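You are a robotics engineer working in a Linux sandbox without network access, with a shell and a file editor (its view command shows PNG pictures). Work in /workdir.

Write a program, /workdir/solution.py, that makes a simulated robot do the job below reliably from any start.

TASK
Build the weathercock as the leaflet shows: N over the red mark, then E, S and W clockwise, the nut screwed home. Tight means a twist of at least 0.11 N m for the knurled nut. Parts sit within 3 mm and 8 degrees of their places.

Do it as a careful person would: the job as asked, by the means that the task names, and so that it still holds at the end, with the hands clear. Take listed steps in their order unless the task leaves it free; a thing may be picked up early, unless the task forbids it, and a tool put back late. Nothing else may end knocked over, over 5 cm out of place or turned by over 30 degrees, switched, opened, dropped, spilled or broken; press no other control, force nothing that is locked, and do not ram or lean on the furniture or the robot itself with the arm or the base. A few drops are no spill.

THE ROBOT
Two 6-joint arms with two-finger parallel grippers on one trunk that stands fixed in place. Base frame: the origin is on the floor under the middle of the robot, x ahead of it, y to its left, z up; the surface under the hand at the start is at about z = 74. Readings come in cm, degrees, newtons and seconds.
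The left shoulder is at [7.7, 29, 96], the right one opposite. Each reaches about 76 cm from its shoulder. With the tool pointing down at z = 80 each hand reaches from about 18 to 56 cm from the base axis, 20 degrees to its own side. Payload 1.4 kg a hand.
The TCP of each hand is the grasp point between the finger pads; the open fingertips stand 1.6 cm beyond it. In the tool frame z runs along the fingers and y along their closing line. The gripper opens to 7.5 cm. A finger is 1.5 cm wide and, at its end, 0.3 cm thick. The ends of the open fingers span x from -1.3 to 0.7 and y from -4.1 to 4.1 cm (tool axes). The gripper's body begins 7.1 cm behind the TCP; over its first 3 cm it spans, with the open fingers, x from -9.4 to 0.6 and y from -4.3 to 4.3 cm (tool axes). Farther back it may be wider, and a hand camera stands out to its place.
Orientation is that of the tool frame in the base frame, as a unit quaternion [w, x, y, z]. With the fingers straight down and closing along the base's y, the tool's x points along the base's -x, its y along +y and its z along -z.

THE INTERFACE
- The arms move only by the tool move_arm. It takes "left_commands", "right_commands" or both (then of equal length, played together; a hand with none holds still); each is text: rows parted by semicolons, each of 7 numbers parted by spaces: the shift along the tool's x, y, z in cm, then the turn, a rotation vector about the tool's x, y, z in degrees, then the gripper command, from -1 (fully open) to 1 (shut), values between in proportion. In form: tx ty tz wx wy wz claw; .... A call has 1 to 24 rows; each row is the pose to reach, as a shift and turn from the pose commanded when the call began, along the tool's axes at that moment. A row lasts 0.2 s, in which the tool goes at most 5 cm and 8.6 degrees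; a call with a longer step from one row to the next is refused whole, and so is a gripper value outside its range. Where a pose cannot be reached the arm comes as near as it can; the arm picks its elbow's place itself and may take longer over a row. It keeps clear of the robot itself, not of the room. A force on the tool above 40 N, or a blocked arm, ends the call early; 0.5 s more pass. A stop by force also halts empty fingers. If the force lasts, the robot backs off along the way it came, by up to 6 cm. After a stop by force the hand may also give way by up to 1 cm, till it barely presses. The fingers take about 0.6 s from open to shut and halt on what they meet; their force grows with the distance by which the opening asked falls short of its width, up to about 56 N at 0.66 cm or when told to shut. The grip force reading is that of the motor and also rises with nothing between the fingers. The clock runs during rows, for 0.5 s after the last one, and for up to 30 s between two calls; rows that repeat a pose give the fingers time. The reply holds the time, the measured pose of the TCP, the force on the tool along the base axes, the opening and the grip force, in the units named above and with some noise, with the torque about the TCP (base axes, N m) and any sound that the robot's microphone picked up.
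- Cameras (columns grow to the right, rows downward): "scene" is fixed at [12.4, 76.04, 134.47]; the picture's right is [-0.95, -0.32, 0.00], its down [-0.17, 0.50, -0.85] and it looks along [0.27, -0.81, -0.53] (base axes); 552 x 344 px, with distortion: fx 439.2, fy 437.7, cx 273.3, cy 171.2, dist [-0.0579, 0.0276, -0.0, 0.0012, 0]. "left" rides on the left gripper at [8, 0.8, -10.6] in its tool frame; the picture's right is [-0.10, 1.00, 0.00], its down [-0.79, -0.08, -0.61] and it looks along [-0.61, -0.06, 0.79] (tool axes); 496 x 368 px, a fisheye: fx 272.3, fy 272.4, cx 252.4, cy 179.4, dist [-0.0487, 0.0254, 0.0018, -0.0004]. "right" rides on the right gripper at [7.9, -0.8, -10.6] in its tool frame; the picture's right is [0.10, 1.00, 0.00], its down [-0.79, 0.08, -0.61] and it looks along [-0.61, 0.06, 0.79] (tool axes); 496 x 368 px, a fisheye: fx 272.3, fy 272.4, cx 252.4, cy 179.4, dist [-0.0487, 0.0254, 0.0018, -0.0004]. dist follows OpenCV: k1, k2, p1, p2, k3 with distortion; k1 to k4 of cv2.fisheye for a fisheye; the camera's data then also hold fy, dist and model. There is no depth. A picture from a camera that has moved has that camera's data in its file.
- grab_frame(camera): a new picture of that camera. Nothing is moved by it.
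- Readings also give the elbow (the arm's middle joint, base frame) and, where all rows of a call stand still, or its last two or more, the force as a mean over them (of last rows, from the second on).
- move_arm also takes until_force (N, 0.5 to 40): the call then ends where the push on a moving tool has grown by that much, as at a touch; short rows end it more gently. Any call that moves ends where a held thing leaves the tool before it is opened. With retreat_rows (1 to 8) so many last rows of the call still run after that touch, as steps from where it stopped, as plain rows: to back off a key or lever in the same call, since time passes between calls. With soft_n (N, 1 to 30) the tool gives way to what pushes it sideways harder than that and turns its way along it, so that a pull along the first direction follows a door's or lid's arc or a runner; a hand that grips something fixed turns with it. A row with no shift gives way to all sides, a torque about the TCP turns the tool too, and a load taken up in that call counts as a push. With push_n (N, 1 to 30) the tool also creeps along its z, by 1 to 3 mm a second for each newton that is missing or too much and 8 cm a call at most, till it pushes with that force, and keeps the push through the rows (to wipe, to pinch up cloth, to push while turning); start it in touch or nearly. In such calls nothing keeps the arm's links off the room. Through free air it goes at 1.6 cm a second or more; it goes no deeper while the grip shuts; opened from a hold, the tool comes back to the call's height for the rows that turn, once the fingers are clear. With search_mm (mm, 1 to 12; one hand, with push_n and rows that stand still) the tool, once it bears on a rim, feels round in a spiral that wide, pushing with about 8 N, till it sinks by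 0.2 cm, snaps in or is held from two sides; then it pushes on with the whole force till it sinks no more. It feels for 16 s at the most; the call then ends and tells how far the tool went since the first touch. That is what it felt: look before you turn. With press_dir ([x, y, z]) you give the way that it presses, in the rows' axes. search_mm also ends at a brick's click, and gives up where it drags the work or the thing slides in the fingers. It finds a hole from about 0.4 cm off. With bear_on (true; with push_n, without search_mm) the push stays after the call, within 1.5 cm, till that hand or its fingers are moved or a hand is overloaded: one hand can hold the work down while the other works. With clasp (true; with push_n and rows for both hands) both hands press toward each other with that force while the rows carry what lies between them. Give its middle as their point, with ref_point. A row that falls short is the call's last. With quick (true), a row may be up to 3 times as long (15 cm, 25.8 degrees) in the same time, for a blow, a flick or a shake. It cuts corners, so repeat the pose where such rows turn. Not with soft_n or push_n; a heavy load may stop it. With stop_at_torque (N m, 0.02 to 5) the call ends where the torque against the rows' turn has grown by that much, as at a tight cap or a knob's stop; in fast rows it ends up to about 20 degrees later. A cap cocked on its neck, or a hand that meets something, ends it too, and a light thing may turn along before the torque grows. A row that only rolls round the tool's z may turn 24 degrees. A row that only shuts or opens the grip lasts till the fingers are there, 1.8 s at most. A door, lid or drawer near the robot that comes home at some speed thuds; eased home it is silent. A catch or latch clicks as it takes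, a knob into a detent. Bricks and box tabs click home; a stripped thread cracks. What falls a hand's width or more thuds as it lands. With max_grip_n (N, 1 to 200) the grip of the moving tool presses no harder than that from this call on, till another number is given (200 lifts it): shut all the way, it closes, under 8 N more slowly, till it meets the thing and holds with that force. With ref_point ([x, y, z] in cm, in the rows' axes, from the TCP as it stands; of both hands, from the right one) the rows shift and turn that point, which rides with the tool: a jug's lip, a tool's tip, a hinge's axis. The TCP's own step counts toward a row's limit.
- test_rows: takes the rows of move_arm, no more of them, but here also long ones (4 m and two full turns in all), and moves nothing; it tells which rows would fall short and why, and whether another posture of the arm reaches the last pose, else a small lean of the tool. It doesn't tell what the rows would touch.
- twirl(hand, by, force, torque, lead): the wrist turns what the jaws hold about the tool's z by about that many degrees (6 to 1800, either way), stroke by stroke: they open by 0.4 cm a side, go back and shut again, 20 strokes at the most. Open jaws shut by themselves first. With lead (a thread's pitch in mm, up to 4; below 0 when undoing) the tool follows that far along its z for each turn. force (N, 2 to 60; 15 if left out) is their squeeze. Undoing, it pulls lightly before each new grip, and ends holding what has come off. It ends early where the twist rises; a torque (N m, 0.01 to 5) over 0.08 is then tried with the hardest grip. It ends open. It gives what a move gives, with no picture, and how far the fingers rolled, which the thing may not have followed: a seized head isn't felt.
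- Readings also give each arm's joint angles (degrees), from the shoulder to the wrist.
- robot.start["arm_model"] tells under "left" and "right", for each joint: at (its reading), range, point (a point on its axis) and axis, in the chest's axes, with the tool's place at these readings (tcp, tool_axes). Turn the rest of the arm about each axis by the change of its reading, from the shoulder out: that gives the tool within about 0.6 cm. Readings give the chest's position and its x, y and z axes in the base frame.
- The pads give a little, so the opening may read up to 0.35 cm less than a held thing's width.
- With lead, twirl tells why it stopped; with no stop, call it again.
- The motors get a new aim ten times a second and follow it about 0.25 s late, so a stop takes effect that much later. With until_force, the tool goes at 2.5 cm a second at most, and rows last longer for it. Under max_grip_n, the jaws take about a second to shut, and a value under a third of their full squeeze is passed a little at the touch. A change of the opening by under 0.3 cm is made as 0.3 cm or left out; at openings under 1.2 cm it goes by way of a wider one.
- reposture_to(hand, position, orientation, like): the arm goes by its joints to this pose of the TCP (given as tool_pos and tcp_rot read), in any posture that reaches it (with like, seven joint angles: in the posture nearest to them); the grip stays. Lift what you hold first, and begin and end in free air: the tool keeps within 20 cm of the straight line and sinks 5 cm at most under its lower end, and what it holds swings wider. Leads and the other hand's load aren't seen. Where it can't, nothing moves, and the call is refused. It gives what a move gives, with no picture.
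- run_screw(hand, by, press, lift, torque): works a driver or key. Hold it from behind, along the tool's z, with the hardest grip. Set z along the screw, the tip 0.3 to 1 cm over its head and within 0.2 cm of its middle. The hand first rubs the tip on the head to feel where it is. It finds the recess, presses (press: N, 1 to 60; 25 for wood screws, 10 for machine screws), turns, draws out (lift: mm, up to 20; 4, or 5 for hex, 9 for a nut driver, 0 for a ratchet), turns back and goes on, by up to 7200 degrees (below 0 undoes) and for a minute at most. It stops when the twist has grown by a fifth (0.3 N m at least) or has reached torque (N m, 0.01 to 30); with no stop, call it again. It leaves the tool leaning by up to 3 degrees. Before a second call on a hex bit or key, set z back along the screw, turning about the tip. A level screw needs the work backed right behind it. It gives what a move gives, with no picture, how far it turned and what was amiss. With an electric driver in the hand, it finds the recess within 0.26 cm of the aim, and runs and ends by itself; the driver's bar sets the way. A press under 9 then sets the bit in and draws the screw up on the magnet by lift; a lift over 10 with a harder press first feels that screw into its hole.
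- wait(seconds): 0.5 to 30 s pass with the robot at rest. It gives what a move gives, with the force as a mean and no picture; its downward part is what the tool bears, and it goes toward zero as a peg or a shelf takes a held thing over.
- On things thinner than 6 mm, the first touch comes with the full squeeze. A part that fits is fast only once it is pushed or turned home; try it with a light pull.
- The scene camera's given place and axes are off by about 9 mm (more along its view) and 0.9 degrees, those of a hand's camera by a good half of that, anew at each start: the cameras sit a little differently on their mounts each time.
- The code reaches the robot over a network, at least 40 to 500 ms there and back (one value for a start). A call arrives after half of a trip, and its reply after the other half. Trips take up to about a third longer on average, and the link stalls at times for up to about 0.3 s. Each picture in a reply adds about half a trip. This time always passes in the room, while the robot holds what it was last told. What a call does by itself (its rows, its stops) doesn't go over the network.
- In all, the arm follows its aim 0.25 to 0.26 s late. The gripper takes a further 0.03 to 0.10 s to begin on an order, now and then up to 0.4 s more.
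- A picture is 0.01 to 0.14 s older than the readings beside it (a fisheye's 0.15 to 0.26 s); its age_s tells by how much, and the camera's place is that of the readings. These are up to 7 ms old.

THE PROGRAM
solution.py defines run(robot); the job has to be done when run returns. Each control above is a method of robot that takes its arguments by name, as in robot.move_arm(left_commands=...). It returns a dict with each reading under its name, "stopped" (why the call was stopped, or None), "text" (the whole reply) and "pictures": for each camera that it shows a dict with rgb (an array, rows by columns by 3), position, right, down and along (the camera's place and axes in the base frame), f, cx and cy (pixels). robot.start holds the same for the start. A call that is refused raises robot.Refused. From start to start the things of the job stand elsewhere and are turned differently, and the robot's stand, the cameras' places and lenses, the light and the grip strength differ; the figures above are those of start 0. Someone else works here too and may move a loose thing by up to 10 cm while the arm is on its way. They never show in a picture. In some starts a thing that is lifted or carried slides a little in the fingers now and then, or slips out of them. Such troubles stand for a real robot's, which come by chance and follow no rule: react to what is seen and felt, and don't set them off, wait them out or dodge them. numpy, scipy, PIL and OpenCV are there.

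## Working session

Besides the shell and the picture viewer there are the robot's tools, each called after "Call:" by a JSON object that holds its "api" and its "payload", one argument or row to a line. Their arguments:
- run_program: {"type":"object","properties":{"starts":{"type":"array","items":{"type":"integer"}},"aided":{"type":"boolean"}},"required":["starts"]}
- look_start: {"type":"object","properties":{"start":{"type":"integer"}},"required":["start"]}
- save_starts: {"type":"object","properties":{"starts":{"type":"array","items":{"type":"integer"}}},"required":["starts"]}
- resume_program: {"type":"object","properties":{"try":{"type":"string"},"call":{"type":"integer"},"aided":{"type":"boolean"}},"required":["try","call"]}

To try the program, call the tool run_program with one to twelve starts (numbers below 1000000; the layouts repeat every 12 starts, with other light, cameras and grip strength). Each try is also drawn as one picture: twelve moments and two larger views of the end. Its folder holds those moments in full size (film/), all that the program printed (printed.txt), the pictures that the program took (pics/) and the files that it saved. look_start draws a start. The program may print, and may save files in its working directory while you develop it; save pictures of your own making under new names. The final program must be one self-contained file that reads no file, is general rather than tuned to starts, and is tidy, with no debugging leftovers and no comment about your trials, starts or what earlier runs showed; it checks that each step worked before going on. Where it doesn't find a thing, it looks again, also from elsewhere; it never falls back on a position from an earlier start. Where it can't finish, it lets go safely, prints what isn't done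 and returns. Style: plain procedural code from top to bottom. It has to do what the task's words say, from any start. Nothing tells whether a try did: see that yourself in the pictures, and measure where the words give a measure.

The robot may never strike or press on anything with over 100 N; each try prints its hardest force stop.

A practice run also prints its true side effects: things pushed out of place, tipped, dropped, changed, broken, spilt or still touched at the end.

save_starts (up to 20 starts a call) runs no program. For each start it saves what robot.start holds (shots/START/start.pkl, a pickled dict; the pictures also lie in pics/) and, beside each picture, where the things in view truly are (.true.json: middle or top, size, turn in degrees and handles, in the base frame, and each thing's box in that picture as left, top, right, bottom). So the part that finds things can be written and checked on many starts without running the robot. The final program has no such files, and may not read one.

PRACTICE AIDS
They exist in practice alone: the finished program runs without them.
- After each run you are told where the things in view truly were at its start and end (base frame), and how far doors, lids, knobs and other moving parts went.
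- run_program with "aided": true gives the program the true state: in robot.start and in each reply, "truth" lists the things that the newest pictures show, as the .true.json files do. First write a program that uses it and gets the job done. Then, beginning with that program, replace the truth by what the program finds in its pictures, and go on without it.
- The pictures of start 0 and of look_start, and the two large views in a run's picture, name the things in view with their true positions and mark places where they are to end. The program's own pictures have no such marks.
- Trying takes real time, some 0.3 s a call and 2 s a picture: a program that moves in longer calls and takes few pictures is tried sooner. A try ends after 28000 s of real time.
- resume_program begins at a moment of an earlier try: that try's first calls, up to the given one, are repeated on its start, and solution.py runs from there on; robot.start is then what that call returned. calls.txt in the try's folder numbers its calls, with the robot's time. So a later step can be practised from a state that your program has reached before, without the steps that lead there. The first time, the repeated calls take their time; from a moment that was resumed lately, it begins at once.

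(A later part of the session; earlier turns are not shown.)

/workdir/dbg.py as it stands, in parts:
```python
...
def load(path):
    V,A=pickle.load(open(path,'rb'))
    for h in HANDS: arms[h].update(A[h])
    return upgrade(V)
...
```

```bash
cd /workdir; cat runs/019_start0/printed.txt | cut -c1-220 | head -150; ls runs runs/019_start0 runs/019_start0/film
```

```text
N r seat t35 az88^ p1.5 c8.0 r11
  [113] in hand 1.46 [-0.01 -0.03  0.03] [ 0.2  1.6 -0.6] s0.71/434 [ 0.02 -0.07  0.06] [-0.  -0.   0.4] s0.77/818 [-0.    0.02 -0.03] [ 0.   0.  -0.9] s0.82/363
  [116] over [ 0.16 -0.13  0.38]
  [119] in hand 1.46 [ 0.01  0.01 -0.03] [0.1 0.1 0.2] s0.72/405 [0.07 0.04 0.02] [-0.  -0.   0.4] s0.74/792 [-0.    0.01 -0.01] [ 0.   0.  -0.2] s0.80/335
  [119] entered [-0.02  0.05 -0.69]
  [120] lower [-0.08  0.06  0.33] 0.2 [-0.9, -0.7, 2.9]
  [121] lower [-0.06  0.07  0.24] 0.4 [-1.8, -1.6, 4.3]
  [122] lower [-0.05  0.09  0.07] 0.2 [-2.6, -2.1, 4.3]
  [124] in hand 1.46 [0.   0.01 0.  ] [0.2 0.1 0.2] s0.73/414 [-0.01  0.01 -0.01] [ 0.  -0.   0.3] s0.75/794 [-0.01  0.01 -0.01] [0.  0.  0.2] s0.81/334
  [124] down [0.02 0.07 0.13]
  [128] seated [ 0.   -0.03 -0.05] [ 1.5  0.5 -0. ] s0.79/408 like 0.88
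CHECKPOINT N 130
E l start t0 az179 p0.0 c0.8 r36 > l rest(back 26,-2) t0 az130 p0.0 c0.8 r37 > r rest(back 26,-2) t12 az130^ p2.2 c3.5 r35 > r seat t90 az-12 p2.2 c3.5 r17
  [133] seen 5.0 [-0.    0.04  0.02] [-0.  -0.1  0.1] s0.66/243 like 0.87
  [135] seen 2.0 [0.03 0.01 0.02] [-0.  -0.1  0.1] s0.67/503 like 0.92
  [139] off [-0.04 -0.03 -0.08 -0.08 -0.94 -0.06] gap 3.14 3.2 [-0.06 -0.03 -0.06]
  [141] in hand 3.14 [-0.02 -0.03 -0.01] [ 0.1 -0.2 -0.4] s0.81/223
CHECKPOINT E 141
E l rest(back 26,-2) t0 az-26 p0.0 c0.8 r37 > r rest(back 26,-2) t12 az130^ p2.2 c3.5 r35 > r seat t90 az-12 p2.2 c3.5 r17
  [143] in hand 3.14 [-0.01 -0.01  0.01] [-0.1 -0.1 -0.1] s0.81/222
  [145] lower [-0.07  0.09  0.04] 0.4 [-0.5, 0.5, 3.1]
  [148] lies [-0.02  0.11  0.02] [-0.1 -0.   0.5] s0.68/245 like 0.89
CHECKPOINT E 148
E r start t4 az131 p2.2 c1.3 r30 > r seat t90 az-4 p2.2 c1.3 r11
  [153] seen 5.0 [-0.09  0.11  0.02] [-0.  -0.  -0.1] s0.60/217 like 0.89
  [155] seen 2.0 [-0.04  0.05  0.01] [-0. -0. -0.] s0.64/442 like 0.86
  [159] off [-0.   -0.04  0.06  0.06 -0.32  0.15] gap 0.48 0.5 [-0.01 -0.02  0.06]
  [161] in hand 0.48 [-0.05  0.01 -0.02] [ 0.  -0.1  0.3] s0.84/114
CHECKPOINT E 161
E r seat t90 az-4 p2.2 c1.3 r11
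  [168] in hand 0.48 [ 0.01  0.   -0.03] [-0.  -0.6  0.1] s0.70/214 [-0.11 -0.   -0.19] [-0.  -0.  -0.1] s0.70/648 [ 0.03 -0.01  0.02] [0.  0.  0.1] s0.64/381
  [171] over [-0.   -0.21  0.35]
  [174] in hand 0.48 [ 0. -0.  0.] [ 0.2  0.4 -0.1] s0.67/192 [-0.01  0.08 -0.09] [-0.   0.  -0.1] s0.66/704 [-0.02  0.01 -0.01] [ 0.   0.  -0.3] s0.57/404
  [174] entered [ 0.17 -0.21  0.  ]
  [178] over [-0.   -0.11  0.44]
  [181] in hand 0.48 [-0.   -0.   -0.04] [0.6 0.2 0. ] s0.65/155 [-0.03  0.03 -0.  ] [-0.  0.  0.] s0.67/729 [-0.01 -0.01  0.  ] [0.  0.  0.2] s0.59/422
  [181] entered [ 0.07  0.01 -0.79]
  [182] lower [0.04 0.08 0.25] 0.2 [1.6, 1.2, -3.1]
  [183] lower [0.01 0.04 0.01] 0.8 [-1.8, -2.6, 2.9]
  [185] in hand 0.48 [ 0.11 -0.01 -0.03] [-0.5 -0.1 -0.3] s0.63/130 [ 0.01 -0.01 -0.07] [-0.  -0.   0.4] s0.65/750 [-0.    0.01  0.  ] [0.  0.  0.8] s0.60/421
  [185] down [ 0.01 -0.08  0.08]
  [189] seated [-0.07 -0.    0.02] [ 0.7 -1.8  0.6] s0.65/225 like 0.66
CHECKPOINT E 191
S l start t16 az-30 p2.2 c3.5 r42 > l seat t90 az-73 p2.2 c3.5 r25
  [197] seen 5.0 [0.03 0.03 0.01] [-0.  -0.  -0.1] s0.62/238 like 0.89
  [199] seen 2.0 [0.02 0.03 0.01] [-0.1  0.   0.1] s0.63/446 like 0.89
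  [202] off [ 0.01 -0.04  0.02  0.09  0.48 -0.16] gap 0.48 0.5 [-0.   -0.04  0.02]
  [204] in hand 0.48 [-0.01 -0.01 -0.  ] [ 0.3  0.3 -0.6] s0.78/116
CHECKPOINT S 204
S l seat t90 az-73 p2.2 c3.5 r25
  [210] in hand 0.48 [ 0.08  0.   -0.04] [-1.9 -0.5  0.9] s0.76/208 [-0.06 -0.15 -0.04] [ 0.   0.  -0.1] s0.69/1057 [ 0.02 -0.01  0.02] [0.  0.  0.1] s0.67/671
  [213] over [0.08 0.16 0.94]
  [216] in hand 0.48 [-0.01  0.   -0.04] [ 0.6  0.2 -0.1] s0.68/193 [ 0.01 -0.09  0.  ] [ 0.   0.  -0.1] s0.68/949 [-0.02 -0.02  0.01] [0.  0.  0.5] s0.66/551
  [216] entered [-0.01  0.01 -0.5 ]
  [217] lower [-0.12 -0.04 -0.07] 0.2 [-4.5, 1.3, 3.7]
  [219] in hand 0.48 [-0.07 -0.01 -0.04] [ 0.2  0.8 -0.4] s0.72/149 [-0.03  0.01 -0.07] [ 0.   0.  -0.2] s0.70/973 [-0.02 -0.01 -0.  ] [ 0.   0.  -0.3] s0.69/569
  [219] down [0.   0.06 0.08]
  [223] seated [-0.04  0.03  0.01] [-1.9  0.3  1. ] s0.73/254 like 0.59
CHECKPOINT S 225
W r start t9 az118 p0.0 c0.8 r28 > r rest(back 44,-22) t9 az-25 p0.0 c0.8 r41 > r rest(back 44,-22) t49 az-31 p2.2 c3.5 r40 > r rest(end 41,-20) t46 az-54^ p2.2 c3.5 r34 > r rest(end 41,-20) t34 az36 p3.0 c4.0 r40 > r se
  [231] seen 5.0 [ 0.03 -0.22 -0.  ] [0.  0.  1.9] s0.41/211 like 0.89
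  [233] seen 2.0 [0.06 0.13 0.01] [ 0.1 -0.  -2.2] s0.46/471 like 0.92
  [235] off [ 0.04  0.07  0.03 -0.57  0.33 -0.33] gap 3.17 3.2 [0.01 0.04 0.04]
  [237] in hand 3.17 [ 0.06 -0.03 -0.  ] [ 1.3  1.4 -0.2] s0.65/183
CHECKPOINT W 237
W r rest(back 44,-22) t10 az-15 p0.0 c0.8 r43 > r rest(back 44,-22) t49 az-31 p2.2 c3.5 r40 > r rest(end 41,-20) t46 az-54^ p2.2 c3.5 r34 > r rest(end 41,-20) t34 az36 p3.0 c4.0 r40 > r seat t56 az86^ p3.0 c4.0 r19
  [241] in hand 3.17 [-0.01 -0.   -0.05] [ 1.1 -0.6  0.1] s0.65/225
  [243] lower [0.13 0.2  0.15] 0.5 [0.0, 1.2, 0.6]
  [244] lower [0.13 0.09 0.04] 0.6 [-2.9, -0.5, 3.8]
  [247] lies [0.32 0.19 0.03] [-0.1 -0.   0.2] s0.51/254 like 0.89
CHECKPOINT W 247
W r start t49 az-30 p2.2 c3.5 r41 > r rest(end 41,-20) t46 az-54^ p2.2 c3.5 r34 > r rest(end 41,-20) t34 az36 p3.0 c4.0 r40 > r seat t56 az86^ p3.0 c4.0 r19
  [250] seen 5.0 [-0.01  0.15 -0.04] [-0.2 -0.1 -0.4] s0.77/200 like 0.91
  [252] seen 2.0 [ 0.1  -0.05 -0.05] [-0.2 -0.  -0.2] s0.79/385 like 0.88
  [260] off [-0.01  0.05  0.04  1.31  1.06 -0.21] gap 0.48 0.5 [-0.02  0.05  0.05]
  [262] in hand 0.48 [-0.04  0.01  0.09] [2.6 0.1 0.6] s0.72/162
CHECKPOINT W 262
W r rest(end 41,-20) t47 az-56^ p2.2 c3.5 r35 > r rest(end 41,-20) t34 az36 p3.0 c4.0 r40 > r seat t56 az86^ p3.0 c4.0 r19
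  [265] in hand 0.48 [ 0.02 -0.   -0.02] [ 0.2  0.  -0.1] s0.75/163
  [267] lower [ 0.01  0.02 -0.03] 0.2 [-0.2, -0.2, 1.1]
  [270] lies [-0.05 -0.01  0.01] [ 0.4 -0.2  0.2] s0.67/199 like 0.91
CHECKPOINT W 270
W r start t34 az37 p3.0 c4.0 r39 > r seat t56 az86^ p3.0 c4.0 r19
  [275] seen 5.0 [-0.04 -0.01  0.  ] [-0.   0.  -0.4] s0.68/180 like 0.63
  [277] seen 2.0 [-0.02 -0.02 -0.01] [-0.1 -0.   0.6] s0.69/367 like 0.51
  [281] off [ 0.06  0.01  0.02  0.51  0.61 -0.24] gap 0.5 0.5 [0.04 0.02 0.02]
  [283] in hand 0.5 [-0.11 -0.02  0.16] [-0.  -0.2  0. ] s0.59/112
CHECKPOINT W 283
W r seat t57 az87^ p3.0 c4.0 r20
  [289] in hand 0.5 [ 0.08 -0.02 -0.19] [ 0.2  0.1 -0.2] s0.63/162 [0.03 0.19 0.2 ] [-0.  -0.   0.2] s0.73/1651 [0.02 0.03 0.  ] [0.  0.  0.7] s0.73/1324
  [292] over [0.09 0.16 0.6 ]
  [295] in hand 0.5 [ 0.01 -0.01 -0.01] [ 0.6 -0.4  1.1] s0.61/164 [-0.03  0.01 -0.04] [-0.  -0.   0.2] s0.72/1678 [0.01 0.   0.01] [ 0.   0.  -0.1] s0.72/1365
  [295] entered [ 0.11  0.17 -0.06]
  [299] over [-0.2   0.06  0.53]
  [302] in hand 0.5 [ 0.01  0.01 -0.01] [-0.6 -0.1 -0.8] s0.61/167 [-0.03  0.02  0.  ] [-0.  -0.   0.1] s0.73/1678 [-0.  0. -0.] [0. 0. 0.] s0.72/1363
  [302] entered [-0.15  0.17  0.  ]
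  [306] over [ 0.02 -0.03  0.59]
  [309] in hand 0.5 [ 0.02 -0.    0.  ] [0.2 0.2 0.2] s0.53/150 [0.02 0.04 0.01] [ 0.  -0.   0.1] s0.73/1664 [-0.   -0.01  0.01] [ 0.   0.  -0.6] s0.73/1348
  [309] entered [ 0.01 -0.02 -0.65]
  [310] lower [ 0.05 -0.04  0.36] 0.6 [6.6, -1.9, -1.7]
  [311] lower [-0.02 -0.03 -0.  ] 0.6 [-0.1, -0.1, 2.6]
  [313] in hand 0.5 [-0.04  0.    0.07] [-0.   0.5 -0.1] s0.57/147 [-0.01  0.02 -0.04] [ 0.  -0.   0.2] s0.72/1689 [ 0.   -0.01  0.01] [ 0.   0.  -0.9] s0.72/1374
  [313] down [0.04 0.06 0.03]
  [317] seated [ 0.04  0.06 -0.01] [0.2 0.5 0.3] s0.65/251 like 0.86
CHECKPOINT W 319
small ball r start t52 az-40 p1.6 c0.2 r40 > r seat t52 az40 p1.6 c0.2 r44
  [323] seen 5.0 [-0.3   0.27 -0.  ] [0.  0.  0.1] s0.75/103 like 0.94
  [325] seen 2.0 [-0.1   0.1  -0.01] [0.1 0.1 0.1] s0.75/208 like 0.89
  [329] off [-0.    0.03  0.04 -0.18  0.44 -0.1 ] gap 3.53 3.6 [-0.03  0.03  0.04]
  [331] in hand 3.53 [-0.14 -0.03  0.08] [-0.1 -0.4 -0.4] s0.77/108
CHECKPOINT small ball 331
small ball r seat t51 az30 p1.6 c0.2 r44
  [337] in hand 3.53 [-0.14 -0.    0.2 ] [-0.4  0.4 -0. ] s0.71/135 [-0.08 -0.08  0.03] [-0.   0.  -0.2] s0.78/902 [0.   0.02 0.01] [ 0.   0.  -0.2] s0.79/679
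  [340] over [ 0.1 -0.2  0.5]
  [343] in hand 3.53 [-0.01 -0.01  0.04] [-0.5 -0.   0.3] s0.70/145 [-0.03  0.05 -0.1 ] [ 0.   0.  -0.2] s0.78/1071 [-0.    0.01  0.  ] [0.  0.  0.2] s0.77/846
  [343] entered [-0.   -0.11 -0.65]
  [344] passing [-0.03 -0.09  0.01]
  [345] passing [-0.02  0.06 -0.03]
  [346] lower [ 0.01  0.07 -0.12] 0.2 [0.0, 0.1, 0.7]
  [348] in hand 3.53 [-0.09  0.02  0.07] [-0.1 -0.8 -0.5] s0.55/130 [ 0.08  0.1  -0.03] [-0.  -0.   0.1] s0.65/1494 [ 0.01 -0.   -0.03] [0.  0.  0.1] s0.63/1290
  [348] down [ 0.07  0.08 -0.  ]
  [352] seated [ 0.    0.05 -0.07] [-0.3  0.3  0.2] s0.64/139 like 0.86
CHECKPOINT small ball 354
ring r start t52 az-20 p0.5 c3.0 r50 > r seat t52 az40 p0.5 c3.0 r43
  [357] seen 5.0 [-0.12  0.11 -0.02] [ 0.   0.1 -0. ] s0.54/64 like 0.44
  [359] seen 2.0 [-0.06 -0.01 -0.03] [0.  0.  0.3] s0.59/129 like 0.32
  [362] off [-0.04 -0.04  0.04 -0.17 -0.16  0.1 ] gap 2.16 2.4 [-0.23  0.03  0.09]
  [364] in hand 2.16 [-0.07 -0.04  0.09] [-0.4 -1.2  0.6] s0.45/45
CHECKPOINT ring 364
ring r seat t51 az29 p0.5 c3.0 r43
  [370] in hand 2.16 [-0.14  0.02  0.2 ] [ 0.6 -0.1 -0.8] s0.73/52 [ 0.   -0.2   0.05] [-0.   0.  -0.2] s0.76/922 [-0.02 -0.01 -0.01] [ 0.  0. -0.] s0.77/660
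  [373] over [ 0.01 -0.05  0.54]
  [376] in hand 2.14 [-0.01  0.01 -0.  ] [-0.  -0.2  0.1] s0.83/56 [ 0.03  0.06 -0.  ] [-0.   0.  -0.1] s0.77/1042 [-0.01 -0.   -0.03] [0. 0. 0.] s0.77/755
  [376] entered [ 0.05 -0.1  -0.6 ]
  [377] passing [0.01 0.07 0.13]
  [378] lower [0.03 0.06 0.03] 0.3 [-0.1, 0.7, 0.5]
  [380] in hand 2.14 [ 0.01  0.03 -0.03] [ 0.  -0.2  0. ] s0.81/51 [ 0.06  0.07 -0.06] [ 0.  -0.   0.1] s0.70/1512 [0.01 0.01 0.02] [ 0.  0. -0.] s0.70/1232
  [380] down [-0.04  0.03  0.16]
  [384] seated [ 0.01  0.01 -0.11] [-0.1 -0.1 -0.1] s0.89/64 like 0.61
CHECKPOINT ring 386
arrow r start t40 az89 p1.2 c0.8 r22 > r seat t40 az-25 p1.2 c0.8 r22
  [389] seen 5.0 [ 0.03  0.09 -0.03] [ 0.  -0.  -0.1] s0.78/271 like 0.85
  [391] seen 2.0 [-0.01  0.05 -0.04] [ 0.  -0.  -0.2] s0.77/535 like 0.84
  [393] off [-0.06 -0.05 -0.03  0.35 -0.07  0.09] gap 2.28 2.4 [-0.05 -0.04 -0.01]
  [395] in hand 2.28 [-0.18  0.01  0.16] [ 0.2 -0.9 -3.4] s0.61/238
CHECKPOINT arrow 395
arrow r seat t39 az-26 p1.2 c0.8 r22
  [402] in hand 2.28 [ 0.09  0.02 -0.1 ] [-3.8  1.5 -2.1] s0.69/367 [ 0.18  0.03 -0.06] [-0.  -0.   0.3] s0.79/1013 [-0.   -0.01  0.  ] [ 0.   0.  -0.3] s0.79/677
  [405] over [ 0.11 -0.1   2.  ]
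  [408] in hand 2.28 [ 0.    0.01 -0.01] [-0.3 -0.2 -0.1] s0.69/376 [0.04 0.07 0.03] [ 0.  -0.   0.2] s0.77/1033 [-0.    0.01  0.  ] [ 0.   0.  -0.2] s0.77/691
runs:
002_start1
003_start0
004_start0
005_start0
005_start12
006_start0
007_start0
008_start0
009_start0
010_start0
010_start1
010_start5
011_start10
011_start11
011_start2
011_start3
011_start4
011_start6
011_start7
011_start8
011_start9
012_start0
013_start0
014_start0
015_start0
016_start0
017_start0
018_start0
019_start0

runs/019_start0:
calls.txt
cp_130.pkl
cp_141.pkl
cp_148.pkl
cp_161.pkl
cp_191.pkl
cp_204.pkl
cp_225.pkl
cp_237.pkl
cp_247.pkl
cp_262.pkl
cp_270.pkl
cp_283.pkl
cp_319.pkl
cp_331.pkl
cp_354.pkl
cp_364.pkl
cp_386.pkl
cp_395.pkl
cp_426.pkl
film
film.png
log.pkl
pics
printed.txt
solution.py
views.pkl

runs/019_start0/film:
00_249s.png
01_279s.png
02_325s.png
03_393s.png
04_437s.png
05_495s.png
06_561s.png
07_636s.png
08_709s.png
09_835s.png
10_929s.png
11_1028s.png
```

```bash
cd /workdir; cat src/h_calibration.py
```

```text
# ---------------------------------------------------------------- calibration

MAP_CORNER, MAP_STEP, MAP_SIZE = np.array([12.0, -70.0]), 0.125, (1120, 656)
ARM_SPREAD = np.r_[[3.0] * 6, 0.01, 0.02, 0.04, 0.2, 0.3, 0.2, 0.01, 0.01, 0.01, 0.07, 0.07, 0.05, [0.35] * 3, [0.8] * 3]
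STAND_SPREAD = np.array([0.001, 0.001, 1.0, 1.0, 1.0, 0.001])
SURVEY = [(29, -14, 116, 48, 100, 7), (67, -11, 144, -10, 142, 108), (1, 46, 41, 73, 94, 100), (3, 3, 140, -11, 30, 111),
          (-70, 4, 125, 76, 40, 57), (23, 44, 40, 75, 88, 4), (43, 42, 47, 60, 91, 12), (55, -6, 146, -10, 148, -84),
          (30, 26, 91, 74, 139, -85), (51, 19, 111, 78, 158, 9), (24, 27, 71, 79, 100, -96), (9, -4, 109, 54, 67, -107),
          (-32, 3, 135, -23, 51, -107)]


def map_points(cells, height=TABLE):
    """The places of cells (column, row) of the table's map."""
    flat = MAP_CORNER + MAP_STEP * np.asarray(cells, float)[..., ::-1]
    return np.concatenate([flat, np.full(flat.shape[:-1] + (1,), height)], -1)


def map_pixels(view, height=TABLE):
    """For each cell of the map its pixel in the view, and whether the view shows it well."""
    points = map_points(np.dstack(np.meshgrid(np.arange(3.5, MAP_SIZE[0], 8), np.arange(3.5, MAP_SIZE[1], 8))), height)
    rays = points - view["camera"][:3, 3]
    good = ((length(rays) < 65) & (unit(rays)[..., 2] < -0.35)).astype(np.uint8)
    pixels = cv2.resize(project(view, points).astype(np.float32), MAP_SIZE, interpolation=cv2.INTER_LINEAR)
    good = cv2.resize(good, MAP_SIZE, interpolation=cv2.INTER_NEAREST)
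    return pixels, (good > 0) & (sample(view["clear"], pixels) > 0)


def table_grain(view):
    """The view laid flat on the table: its fine pattern, where that is valid, and where the table is bare."""
    pixels, good = map_pixels(view)
    colour = np.log(cv2.remap(view["rgb"], pixels, None, cv2.INTER_CUBIC).astype(np.float32) + 12)
    smooth = cv2.blur(colour, (7, 7))
    usual = np.median(smooth[good][::7], 0) if good.any() else np.zeros(3)
    off = smooth - usual.astype(np.float32)
    foreign = (abs(off[..., 0] - off[..., 2]) > 0.25) | (abs(off[..., 1]) > 0.6)
    grain = colour[..., 0] - cv2.blur(cv2.blur(colour[..., 0], (13, 13)), (13, 13))
    return (grain, cv2.erode(good.astype(np.uint8), np.ones((25, 25), np.uint8), borderValue=0) > 0,
            cv2.dilate(foreign.astype(np.uint8), np.ones((27, 27), np.uint8)) == 0)


def grain_spots(grain, good, bare, lines):
    """The most telling spot in each patch of the map, and how well it is fixed in each direction.

    Plain lines count only if asked for and only on the bare table.
    """
    smooth = cv2.GaussianBlur(grain, (0, 0), 1)
    along_x, along_y = np.gradient(smooth)
    xx, xy, yy = (cv2.GaussianBlur(product, (0, 0), 4) for product in (along_x ** 2, along_x * along_y, along_y ** 2))
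    mean, half = (xx + yy) / 2, np.hypot((xx - yy) / 2, xy)
    worth = good * np.where(bare & lines, mean - 0.9 * half, (mean - half) * (half < 0.8 * mean))
    spots = []
    for top, left in itertools.product(range(0, MAP_SIZE[1], 28), range(0, MAP_SIZE[0], 28)):
        _, best, _, (x, y) = cv2.minMaxLoc(worth[top:top + 28, left:left + 28])
        if best > 1e-5:
            x, y = x + left, y + top
            patch = np.stack([part[max(0, y - 10):y + 11, max(0, x - 10):x + 11].ravel() for part in (along_x, along_y)])
            strength, ways = np.linalg.eigh(patch @ patch.T)
            share = strength[0] / strength[1]
            spots.append((x, y, ways.T * [[math.sqrt(share) * (share > 0.08)], [1]]))
    return spots


def best_match(patch, window, firm):
    """How far from the window's middle the patch fits, or None if no place stands out."""
    scores = cv2.matchTemplate(window, patch, cv2.TM_CCOEFF_NORMED)
    half = len(scores) // 2
    if not firm[0].any():
        sideways = np.tensordot([-firm[1, 1], firm[1, 0]], np.mgrid[-half:half + 1, -half:half + 1], 1)
        scores[abs(sideways) > 1.5] -= 1
    _, best, _, (x, y) = cv2.minMaxLoc(scores)
    if best < 0.75 or min(x, y) < 1 or max(x, y) > 2 * half - 1:
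        return None
    scores[max(0, y - 3):y + 4, max(0, x - 3):x + 4] = -1
    if scores.max() > best - 0.08:
        return None
    found = window[y:y + 21, x:x + 21]
    patch, found = ((part - part.mean()) / part.std() for part in (patch, found))
    slopes = np.stack([part.ravel() for part in np.gradient((patch + found) / 2)], 1)
    normal = slopes.T @ slopes
    fine = np.linalg.solve(normal + 0.01 * np.trace(normal) * np.eye(2), slopes.T @ (patch - found).ravel())
    return np.array([x, y]) - half + np.clip(fine[::-1], -1, 1)


def match_grain(views, search, across):
    """Pairs of pixels in two views that show the same spot on the table or on a thing that lies there."""
    flats = [table_grain(view) for view in views]
    reach, matches, bare_spots = 10 + search, {}, []
    for i, (grain, good, bare) in enumerate(flats):
        for x, y, firm in grain_spots(grain, good, bare, search < 12):
            if min(x, y, MAP_SIZE[0] - 1 - x, MAP_SIZE[1] - 1 - y) < reach:
                continue
            bare_spots.append(bare[y, x])
            for j, (other, other_good, _) in enumerate(flats):
                if j != i and other_good[y, x] and (across or views[j]["hand"] == views[i]["hand"]):
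                    off = best_match(grain[y - 10:y + 11, x - 10:x + 11],
                                     other[y - reach:y + reach + 1, x - reach:x + reach + 1], firm)
                    if off is not None and other_good[y + round(off[1]), x + round(off[0])]:
                        matches.setdefault((i, j), []).append(((x, y), (x, y) + off, len(bare_spots) - 1, firm))
    for (i, j), found in matches.items():
        first, second, spot, firm = (np.array(column) for column in zip(*found))
        matches[i, j] = project(views[i], map_points(first)), project(views[j], map_points(second)), spot, firm
    return matches, np.array(bare_spots)


def spot_moves(view, pixels, heights):
    """The spots behind pixels, and how they move with the camera's shift and turn."""
    spots = cast(view, pixels, TABLE + heights)
    rays = spots - view["camera"][:3, 3]
    flat = np.eye(3)[:2] - (rays[:, :2] / rays[:, 2:])[:, :, None] * [0, 0, 1]
    return spots[:, :2], np.concatenate([flat, np.radians(np.cross(rays[:, None], flat))], 2)


def calibration_moves(views):
    """How each camera moves with its arm's 24 constants, with the robot's stand and with the play of its joints."""
    moves = np.zeros((6 * len(views), 54 + 6 * len(views)))
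    for i, view in enumerate(views):
        hand, eye, rows = view["hand"], view["camera"][:3, 3], slice(6 * i, 6 * i + 6)
        stance = view["stances"][hand]
        joints, torque = jacobian(hand, stance["frames"], eye), weight_torque(hand, stance["q"])
        first = 24 * HANDS.index(hand)
        moves[rows, first:first + 24] = np.hstack([joints, joints * torque, joints * np.tanh(torque / 0.03),
                                                   np.kron(np.eye(2), view["camera"][:3, :3])])
        moves[rows, 48:54] = np.eye(6)
        moves[6 * i:6 * i + 3, 51:54] = np.radians(np.cross(np.eye(3), eye - (0, 0, TABLE))).T
        moves[rows, 54 + 6 * i:60 + 6 * i] = joints
    return moves


def adjust(views, matches, bare, state, coarse):
    """Fits the arms' constants so that the matched spots fall together; gives the share of them that does."""
    spread = np.r_[ARM_SPREAD, ARM_SPREAD, STAND_SPREAD, np.tile(JOINT_PLAY, len(views))]
    heights, count = np.zeros(len(bare)), 6 * len(views)
    for scale in np.r_[np.geomspace(coarse, 0.04, 12), [0.04] * 4]:
        normal, pull, misses = np.zeros((count, count)), np.zeros(count), []
        coupling = np.zeros((len(bare), count))
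        own = np.where(bare, 1 / scale ** 2 / (1 + (heights / 0.15) ** 2) ** 2, 0) + 0.2
        own_pull = -own * heights
        for (i, j), (first, second, spot, firm) in matches.items():
            a, a_moves = spot_moves(views[i], first, heights[spot])
            b, b_moves = spot_moves(views[j], second, heights[spot])
            miss = firm @ (a - b)[:, :, None]
            misses.append(length(miss[:, :, 0]))
            weight = (1 / (1 + (misses[-1] / scale) ** 2) / (2 * scale))[:, None, None]
            miss, moves = weight * miss, weight * firm @ np.concatenate([a_moves, -b_moves], 2)
            lift = -moves[:, :, 2:3] - moves[:, :, 8:9]
            index = np.r_[6 * i:6 * i + 6, 6 * j:6 * j + 6]
            normal[np.ix_(index, index)] += np.einsum("nka,nkb->ab", moves, moves)
            pull[index] -= (moves * miss).sum((0, 1))
            coupling[np.ix_(spot, index)] += (lift * moves).sum(1)
            own[spot] += (lift ** 2).sum((1, 2))
            own_pull[spot] -= (lift * miss).sum((1, 2))
        normal -= coupling.T / own @ coupling
        pull -= coupling.T @ (own_pull / own)
        moves = calibration_moves(views)
        step = np.linalg.solve(moves.T @ normal @ moves + np.diag(spread ** -2), moves.T @ pull - state / spread ** 2)
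        heights = np.clip(heights + (own_pull - coupling @ (moves @ step)) / own, -3, 10)
        state += step
        for arm, change in zip(arms.values(), step[:48].reshape(2, 4, 6)):
            arm["offset"] += change[0]
            arm["flex"] += change[1]
            arm["slack"] += change[2]
            arm["mount"] = arm["mount"] @ twist(change[3])
            arm["stand"] = about((0, 0, TABLE), twist(step[48:54])) @ arm["stand"]
        for view, play in zip(views, state[54:].reshape(-1, 6)):
            view["stances"][view["hand"]]["play"] = play
            place_view(view)
    return np.mean(np.concatenate(misses) < 0.06)


def clear_pixels(view):
    """A mask of the pixels that the robot itself does not cover."""
    columns, rows = view["lens"]["size"]
    rays = to_rays(view["lens"], np.dstack(np.meshgrid(np.arange(1.5, columns, 4), np.arange(1.5, rows, 4))))
    reach, _ = first_hits(robot_pieces(view["stances"]), view["camera"][:3, 3], carry(view["camera"], 30 * rays.reshape(-1, 3)))
    clear = np.isinf(reach).reshape(rays.shape[:2]) & (rays[..., 2] > 0.5)
    return cv2.erode(cv2.resize(clear.astype(np.uint8), (columns, rows)), np.ones((13, 13), np.uint8))


def align_fingers(hand, views):
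    """The table cannot tell a turn of the last joint from one of the camera about it; the fingers' outline can."""
    fingers = {**new_thing("nut", np.eye(4), hand), "shape": fingers_shape(arms[hand]["gap"]), "pivot": -WRIST_TO_TOOL[:3, 3]}
    fit([loosen(fingers, 0, (0, 0, 2))], [view for view in views if view["hand"] == hand], play=False)
    arms[hand]["offset"][5] -= SIDE[hand] * untwist(fingers["pose"])[5]
    arms[hand]["mount"] = inverse(fingers["pose"]) @ arms[hand]["mount"]


def calibrate():
    """Looks at the table from many postures and works out where hands and cameras truly are; gives the views."""
    things["unknown"] = new_thing("unknown", shift(0, 0, TABLE))
    views = []
    for hand in HANDS:
        park(OTHER[hand])
        for q in SURVEY:
            travel(hand, np.array(q, float))
            views.append(look(hand))
            views[-1]["clear"] = clear_pixels(views[-1])
    state = np.zeros(54 + 6 * len(views))
    for search, across, coarse in ((24, False, 3), (32, True, 3), (10, True, 0.3)):
        share = adjust(views, *match_grain(views, search, across), state, coarse)
    if share < 0.4:
        raise Failed("the views of the table do not agree, so the arms are not calibrated")
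    for hand in HANDS:
        align_fingers(hand, views)
        take_stance(hand, np.zeros(6))
    for view in views:
        place_view(view)
    return views
```

View /workdir/runs/019_start0/film.png

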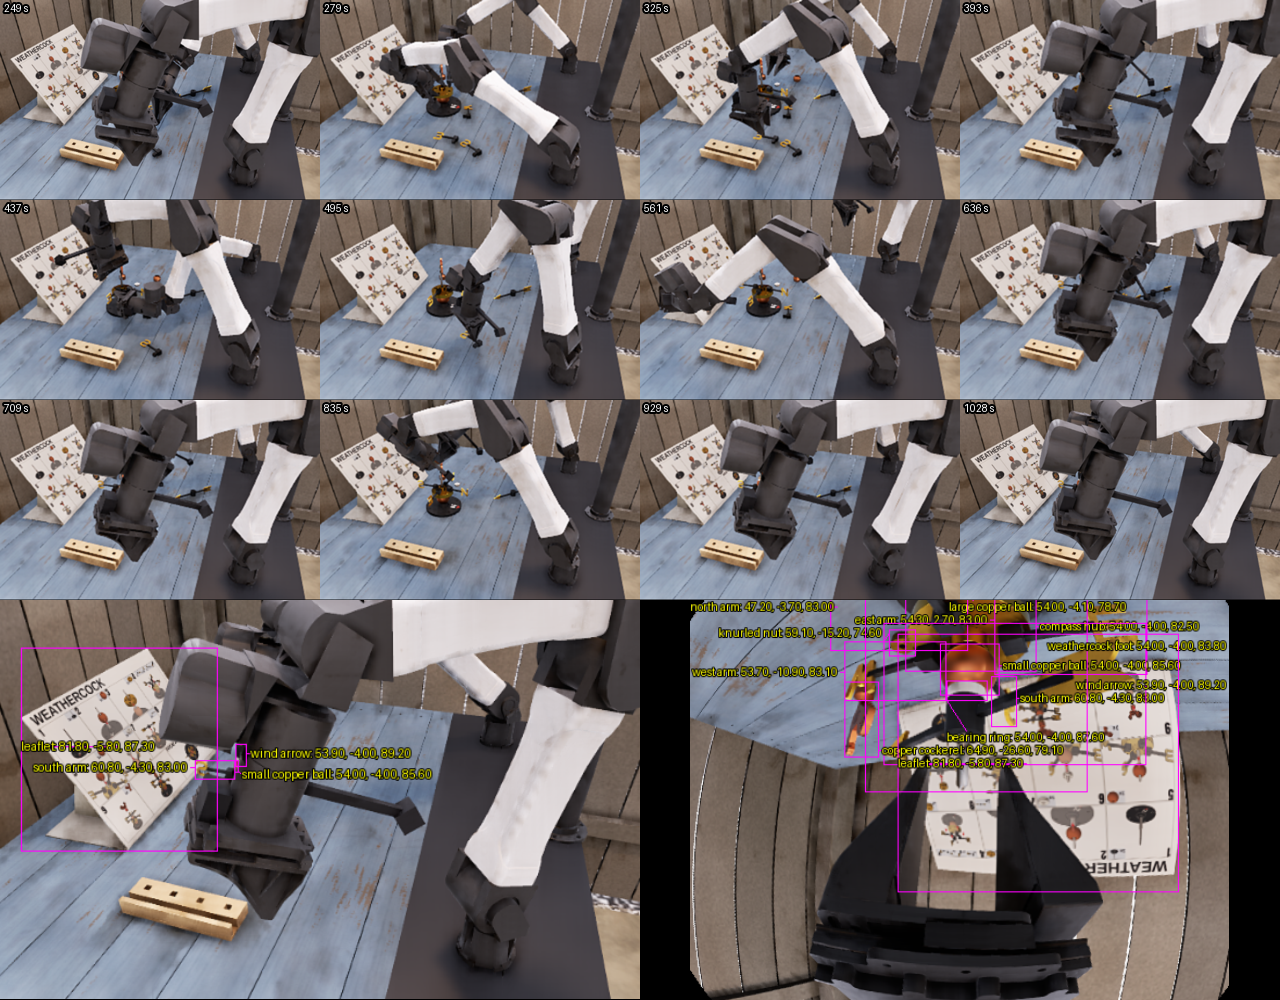

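```bash
cd /workdir; tail -n +150 runs/019_start0/printed.txt | cut -c1-260; python3 - <<'E'
import pickle
L=pickle.load(open('runs/019_start0/log.pkl','rb'))
d={}
for e in L:
    for t in e['reply'].get('truth') or []: d[t['name']]=t
for k,t in d.items(): print(k,{a:b for a,b in t.items() if a not in('name','box')})
E
ls v | head -80; cat layouts.py
```

```text
  [408] in hand 2.28 [ 0.    0.01 -0.01] [-0.3 -0.2 -0.1] s0.69/376 [0.04 0.07 0.03] [ 0.  -0.   0.2] s0.77/1033 [-0.    0.01  0.  ] [ 0.   0.  -0.2] s0.77/691
  [408] entered [-0.04  0.02  0.09]
  [412] over [ 0.08 -0.17  0.65]
  [415] in hand 2.28 [-0.01 -0.01  0.02] [ 0.2  0.2 -0.2] s0.70/378 [0.03 0.08 0.03] [-0.  -0.   0.3] s0.78/1049 [-0.01  0.   -0.01] [ 0.   0.  -0.2] s0.78/713
  [415] entered [ 0.04 -0.16 -0.42]
  [416] passing [ 0.   -0.01  0.06]
  [417] lower [ 0.03 -0.02  0.17] 0.2 [4.8, 4.2, 0.7]
  [418] lower [-0.01 -0.04 -0.18] 0.4 [3.3, 2.6, 0.1]
  [420] in hand 2.28 [ 0.04 -0.01 -0.07] [ 0.1  0.3 -0.2] s0.66/359 [-0.08 -0.08 -0.04] [-0.  -0.   0.3] s0.72/1342 [0.   0.01 0.01] [ 0.   0.  -0.3] s0.71/1060
  [420] down [ 0.05  0.03 -0.09]
  [424] seated [-0.   -0.02 -0.1 ] [-0.  -0.7 -1.6] s0.67/390 like 0.88
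CHECKPOINT arrow 426
large copper ball {'centre': [54.0, -4.1, 78.7], 'size': [5.4, 5.1, 4.6], 'yaw': -179.0, 'tilt': 0, 'foot_top_z': [76.4, 81.0]}
compass hub {'centre': [54.0, -4.0, 82.5], 'size': [8.6, 8.6, 3.0], 'yaw': -2.0, 'tilt': 0, 'foot_top_z': [81.0, 84.0]}
north arm {'centre': [47.2, -3.7, 83.0], 'size': [8.9, 1.6, 4.2], 'yaw': 178.0, 'tilt': 2, 'foot_top_z': [80.8, 85.3]}
east arm {'centre': [54.3, 2.7, 83.0], 'size': [8.9, 1.6, 4.2], 'yaw': 88.0, 'tilt': 2, 'foot_top_z': [80.8, 85.3]}
south arm {'centre': [60.8, -4.3, 83.0], 'size': [9.0, 1.6, 4.2], 'yaw': -2.0, 'tilt': 2, 'foot_top_z': [80.8, 85.3]}
west arm {'centre': [53.7, -10.9, 83.1], 'size': [9.1, 1.6, 4.3], 'yaw': -92.0, 'tilt': 2, 'foot_top_z': [80.8, 85.4]}
wind arrow {'centre': [53.9, -4.0, 89.2], 'size': [20.4, 2.4, 2.4], 'yaw': -70.0, 'tilt': 0, 'foot_top_z': [87.9, 90.5]}
copper cockerel {'centre': [64.9, -26.6, 79.1], 'size': [10.0, 3.2, 10.3], 'yaw': -64.0, 'tilt': 0, 'foot_top_z': [74.0, 84.3]}
weathercock foot {'centre': [54.0, -4.0, 83.8], 'size': [15.0, 15.0, 19.6], 'yaw': -90.0, 'tilt': 0, 'foot_top_z': [74.0, 93.6]}
leaflet {'centre': [81.8, -5.8, 87.3], 'size': [42.0, 19.3, 26.5], 'yaw': -87.0, 'tilt': 0, 'foot_top_z': [74.0, 100.5]}
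small copper ball {'centre': [54.0, -4.0, 85.6], 'size': [3.8, 3.6, 3.2], 'yaw': 140.0, 'tilt': 0, 'foot_top_z': [84.0, 87.2]}
bearing ring {'centre': [54.0, -4.0, 87.6], 'size': [2.4, 2.4, 0.8], 'yaw': -80.0, 'tilt': 0, 'foot_top_z': [87.2, 88.0]}
knurled nut {'centre': [59.1, -15.2, 74.6], 'size': [2.8, 2.8, 1.2], 'yaw': -43.0, 'tilt': 0, 'foot_top_z': [74.0, 75.2]}
a.png
all_left.png
all_right.png
all_scene.png
b.png
found0.pkl
found1.pkl
found10.pkl
found11.pkl
found2.pkl
found3.pkl
found4.pkl
found5.pkl
found6.pkl
found7.pkl
found8.pkl
found9.pkl
layouts.png
leaf.png
poses0.pkl
poses1.pkl
poses10.pkl
poses11.pkl
poses2.pkl
poses3.pkl
poses4.pkl
poses5.pkl
poses6.pkl
poses7.pkl
poses8.pkl
poses9.pkl
spin.png
import json,glob,numpy as np,cv2
SHORT={'large copper ball':'large','compass hub':'hub','north arm':'N','east arm':'E','south arm':'S','west arm':'W','small copper ball':'small','bearing ring':'ring','wind arrow':'arrow','copper cockerel':'cock','knurled nut':'nut','weathercock foot':'foot'}
def layout(s):
    d={}
    for f in glob.glob(f'/workdir/shots/{s}/pics/*.true.json'):
        for t in json.load(open(f))['things']: d[SHORT[t['name']]]=t
    return d
if __name__=='__main__':
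    ims=[]
    for s in range(12):
        d=layout(s); im=np.full((330,480,3),255,np.uint8); P=lambda x,y:(int(240-y*3.8),int(350-x*3.8))
        for sg in(1,-1):
            for r in (20,50,60): cv2.circle(im,P(6,30*sg),int(r*3.8),(225,225,225),1)
        for n,t in d.items():
            x,y,z=t['centre']; a=np.radians(t['yaw']); L=t['size'][0]/2
            if n in 'NESW' or n in('arrow','cock'):
                cv2.arrowedLine(im,P(x-L*np.cos(a),y-L*np.sin(a)),P(x+L*np.cos(a),y+L*np.sin(a)),(0,0,200) if t['tilt']>45 or n not in 'NESW' else (0,150,0),2,tipLength=.2)
            else: cv2.circle(im,P(x,y),int(L*3.8),(200,0,0),1)
            cv2.putText(im,n,P(x,y-2),0,.4,(0,0,0),1)
        if 'foot' in d:
            x,y,_=d['foot']['centre']; cv2.line(im,P(x+18,y+21),P(x+18,y-21),(0,0,0),1)
        cv2.putText(im,str(s),(5,20),0,.7,(0,0,0),2); cv2.rectangle(im,(0,0),(479,329),(0,0,0))
        ims.append(im)
        print(s,' '.join(f"{n}({t['centre'][0]:.0f},{t['centre'][1]:.0f},{t['yaw']:.0f})" for n,t in d.items()))
    cv2.imwrite('v/layouts.png',np.vstack([np.hstack(ims[i:i+4]) for i in range(0,12,4)]))
```

View /workdir/v/leaf.png

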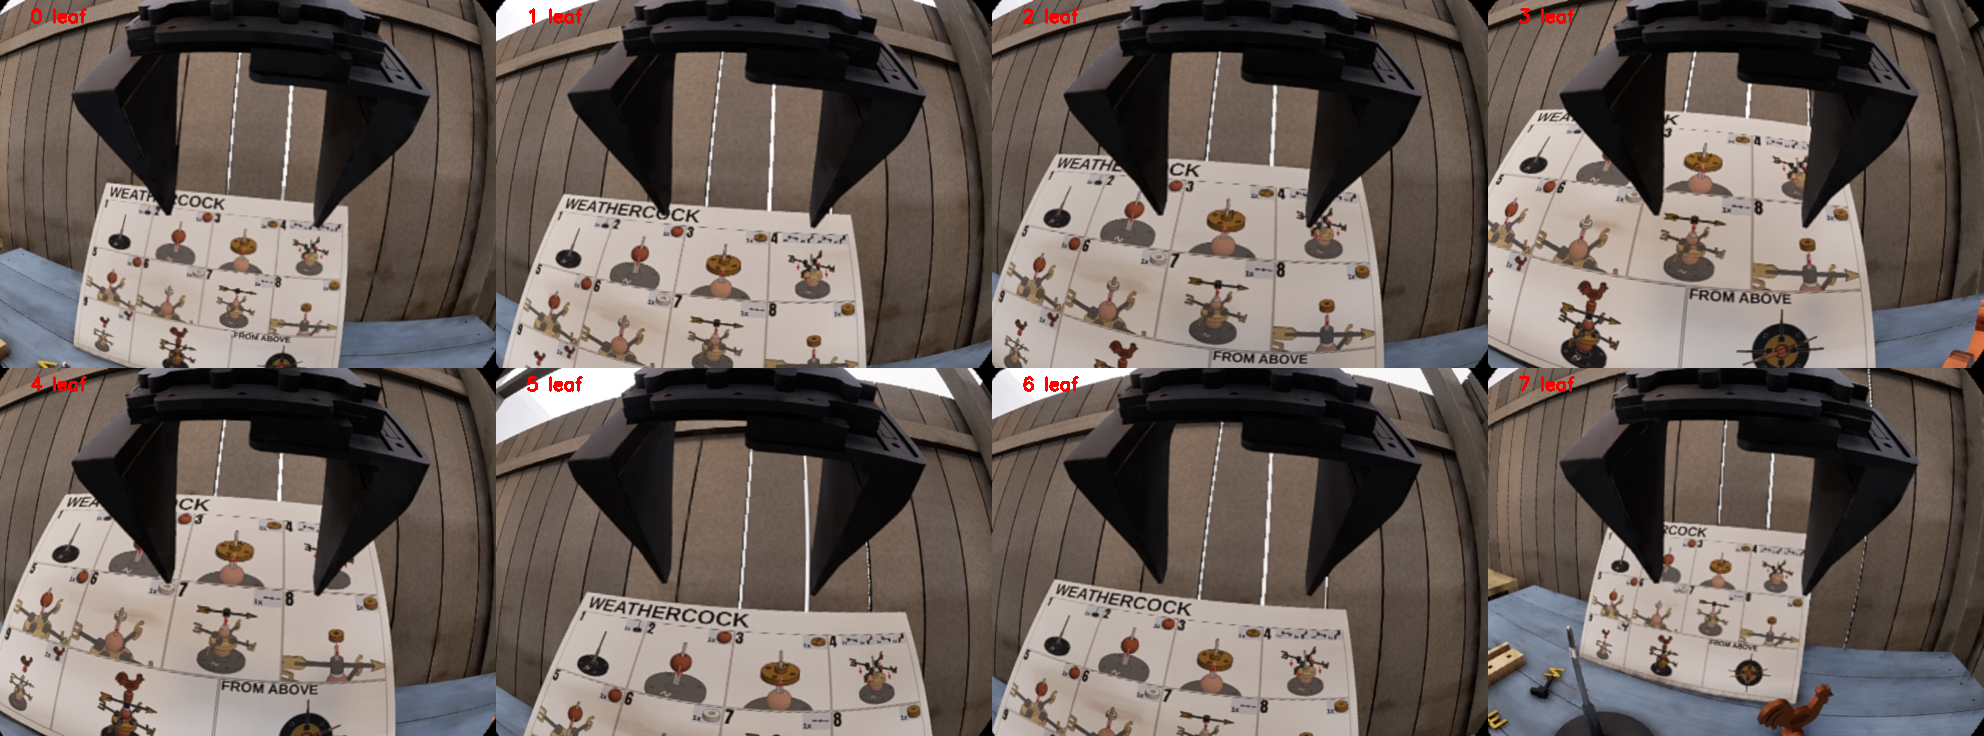

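```bash
cd /workdir; python3 layouts.py; cat t5.py; cat runs/019_start0/calls.txt | tail -5 | cut -c1-200
```

```text
0 large(54,34,-177) hub(29,-3,-35) N(61,14,27) E(45,14,-1) S(35,17,-29) W(43,-3,-67) small(48,-30,73) ring(56,-23,-138) arrow(28,-22,45) cock(65,-27,-64) nut(59,-15,-43) foot(54,-4,-90)
1 large(33,12,89) hub(55,17,-95) N(38,23,87) E(64,27,-94) S(69,38,-120) W(58,47,-67) small(34,2,136) ring(45,-38,1) arrow(31,-19,-57) cock(60,-31,125) nut(42,-8,168) foot(54,1,-90)
2 large(38,18,-5) hub(50,46,4) N(31,25,-6) E(64,30,99) S(56,18,159) W(39,2,146) small(53,-28,-2) ring(50,-19,98) arrow(51,-42,17) cock(35,-23,-160) nut(60,-17,-79) foot(54,1,-90)
3 large(43,18,172) hub(56,22,148) N(70,11,42) E(34,34,129) S(64,36,106) W(33,10,-12) small(33,-10,78) ring(43,-41,-53) arrow(47,-20,50) cock(63,-15,-156) nut(38,-2,-34)
4 large(33,15,-123) hub(61,11,81) N(49,13,84) E(70,34,-124) S(35,5,134) W(52,33,28) small(38,-46,-51) ring(49,-29,64) arrow(37,-18,-157) cock(71,-35,-83) nut(54,-17,-105) foot(54,-4,-90)
5 large(36,14,57) hub(44,33,142) N(43,48,-69) E(69,32,175) S(75,43,-157) W(59,31,71) small(36,4,-87) ring(50,0,151) arrow(48,-24,-161) cock(62,-2,-129) nut(44,-3,65) foot(59,16,-90)
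6 large(30,39,-57) hub(50,27,-154) N(58,46,-177) E(64,29,-109) S(35,12,-111) W(33,27,128) small(55,-6,27) ring(66,9,74) arrow(28,-14,101) cock(48,-19,68) nut(46,-2,-153) foot(54,11,-90)
7 large(46,17,-11) hub(35,-4,60) N(66,34,69) E(32,29,-51) S(36,10,124) W(56,18,46) small(45,-32,42) ring(46,-26,45) arrow(38,-16,2) cock(67,-19,100) nut(53,-34,-119)
8 large(46,25,-114) hub(57,20,-30) N(35,19,-138) E(66,22,91) S(39,41,-34) W(42,9,-179) small(46,-30,-20) ring(46,-17,144) arrow(27,-26,-44) cock(71,-29,-125) nut(60,-13,95) foot(54,1,-90)
9 large(38,13,127) hub(66,32,6) N(37,45,-2) E(71,53,-40) S(36,27,-105) W(53,26,145) small(45,-26,-161) ring(55,-10,-80) arrow(49,-2,12) cock(34,-23,-26) nut(66,1,85) foot(54,11,-90)
10 large(26,21,50) hub(51,17,147) N(48,41,-14) E(41,24,86) S(67,37,116) W(35,25,-146) small(69,-12,-83) ring(35,-6,166) arrow(34,-39,-178) cock(48,-25,2) nut(52,-19,-13) foot(54,1,-90)
11 large(47,25,-47) hub(58,26,173) N(63,39,61) E(48,50,65) S(39,35,-37) W(34,10,-90) small(38,-3,-31) ring(68,-19,-133) arrow(47,-11,-79) cock(60,-6,-114) nut(38,-29,-120) foot(54,11,-90)
from dbg import *
import sys,time
def describe(h,g,st):
    T=st['pose']@g['pose']; z=T[:3,2]; q=rough_readings(h,T)
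    return '%s %s%s t%.0f az%.0f%s p%.1f c%.1f r%.0f'%(h[0],st['kind'],('(%s %.0f,%.0f)'%(st['group'][0],*st['pose'][:2,3])) if st['kind']=='rest' else '%.0f'%st['cost'] if st['cost'] else '',angle_between(z,(0,0,-1)),heading(z),'^' if T[2,0]>.1 else '',g['point'][0] or g['point'][2],g['cost'],joint_room(h,q))
if __name__=='__main__':
  order=eval(sys.argv[2]) if len(sys.argv)>2 else PARTS
  for s in eval(sys.argv[1]):
    V=load(cal_path(s)); things.clear(); things.update({n:new_thing(n,T) for n,T in pickle.load(open(f'v/found{s}.pkl','rb')).items()})
    print('layout',s)
    for n in order:
        t0=time.time(); p=plan(things[n])
        print('  %-5s %2.0fs'%(n[:5],time.time()-t0),' > '.join(describe(*x) for x in p) if p else 'NONE',flush=True)
        things[n]['pose']=p[-1][2]['pose'] if p else seats_of(n)[0][0]
422 1017.1 s move_arm
423 1017.4 s grab_frame
424 1017.9 s grab_frame
425 1024.2 s move_arm
426 1027.6 s move_arm
```

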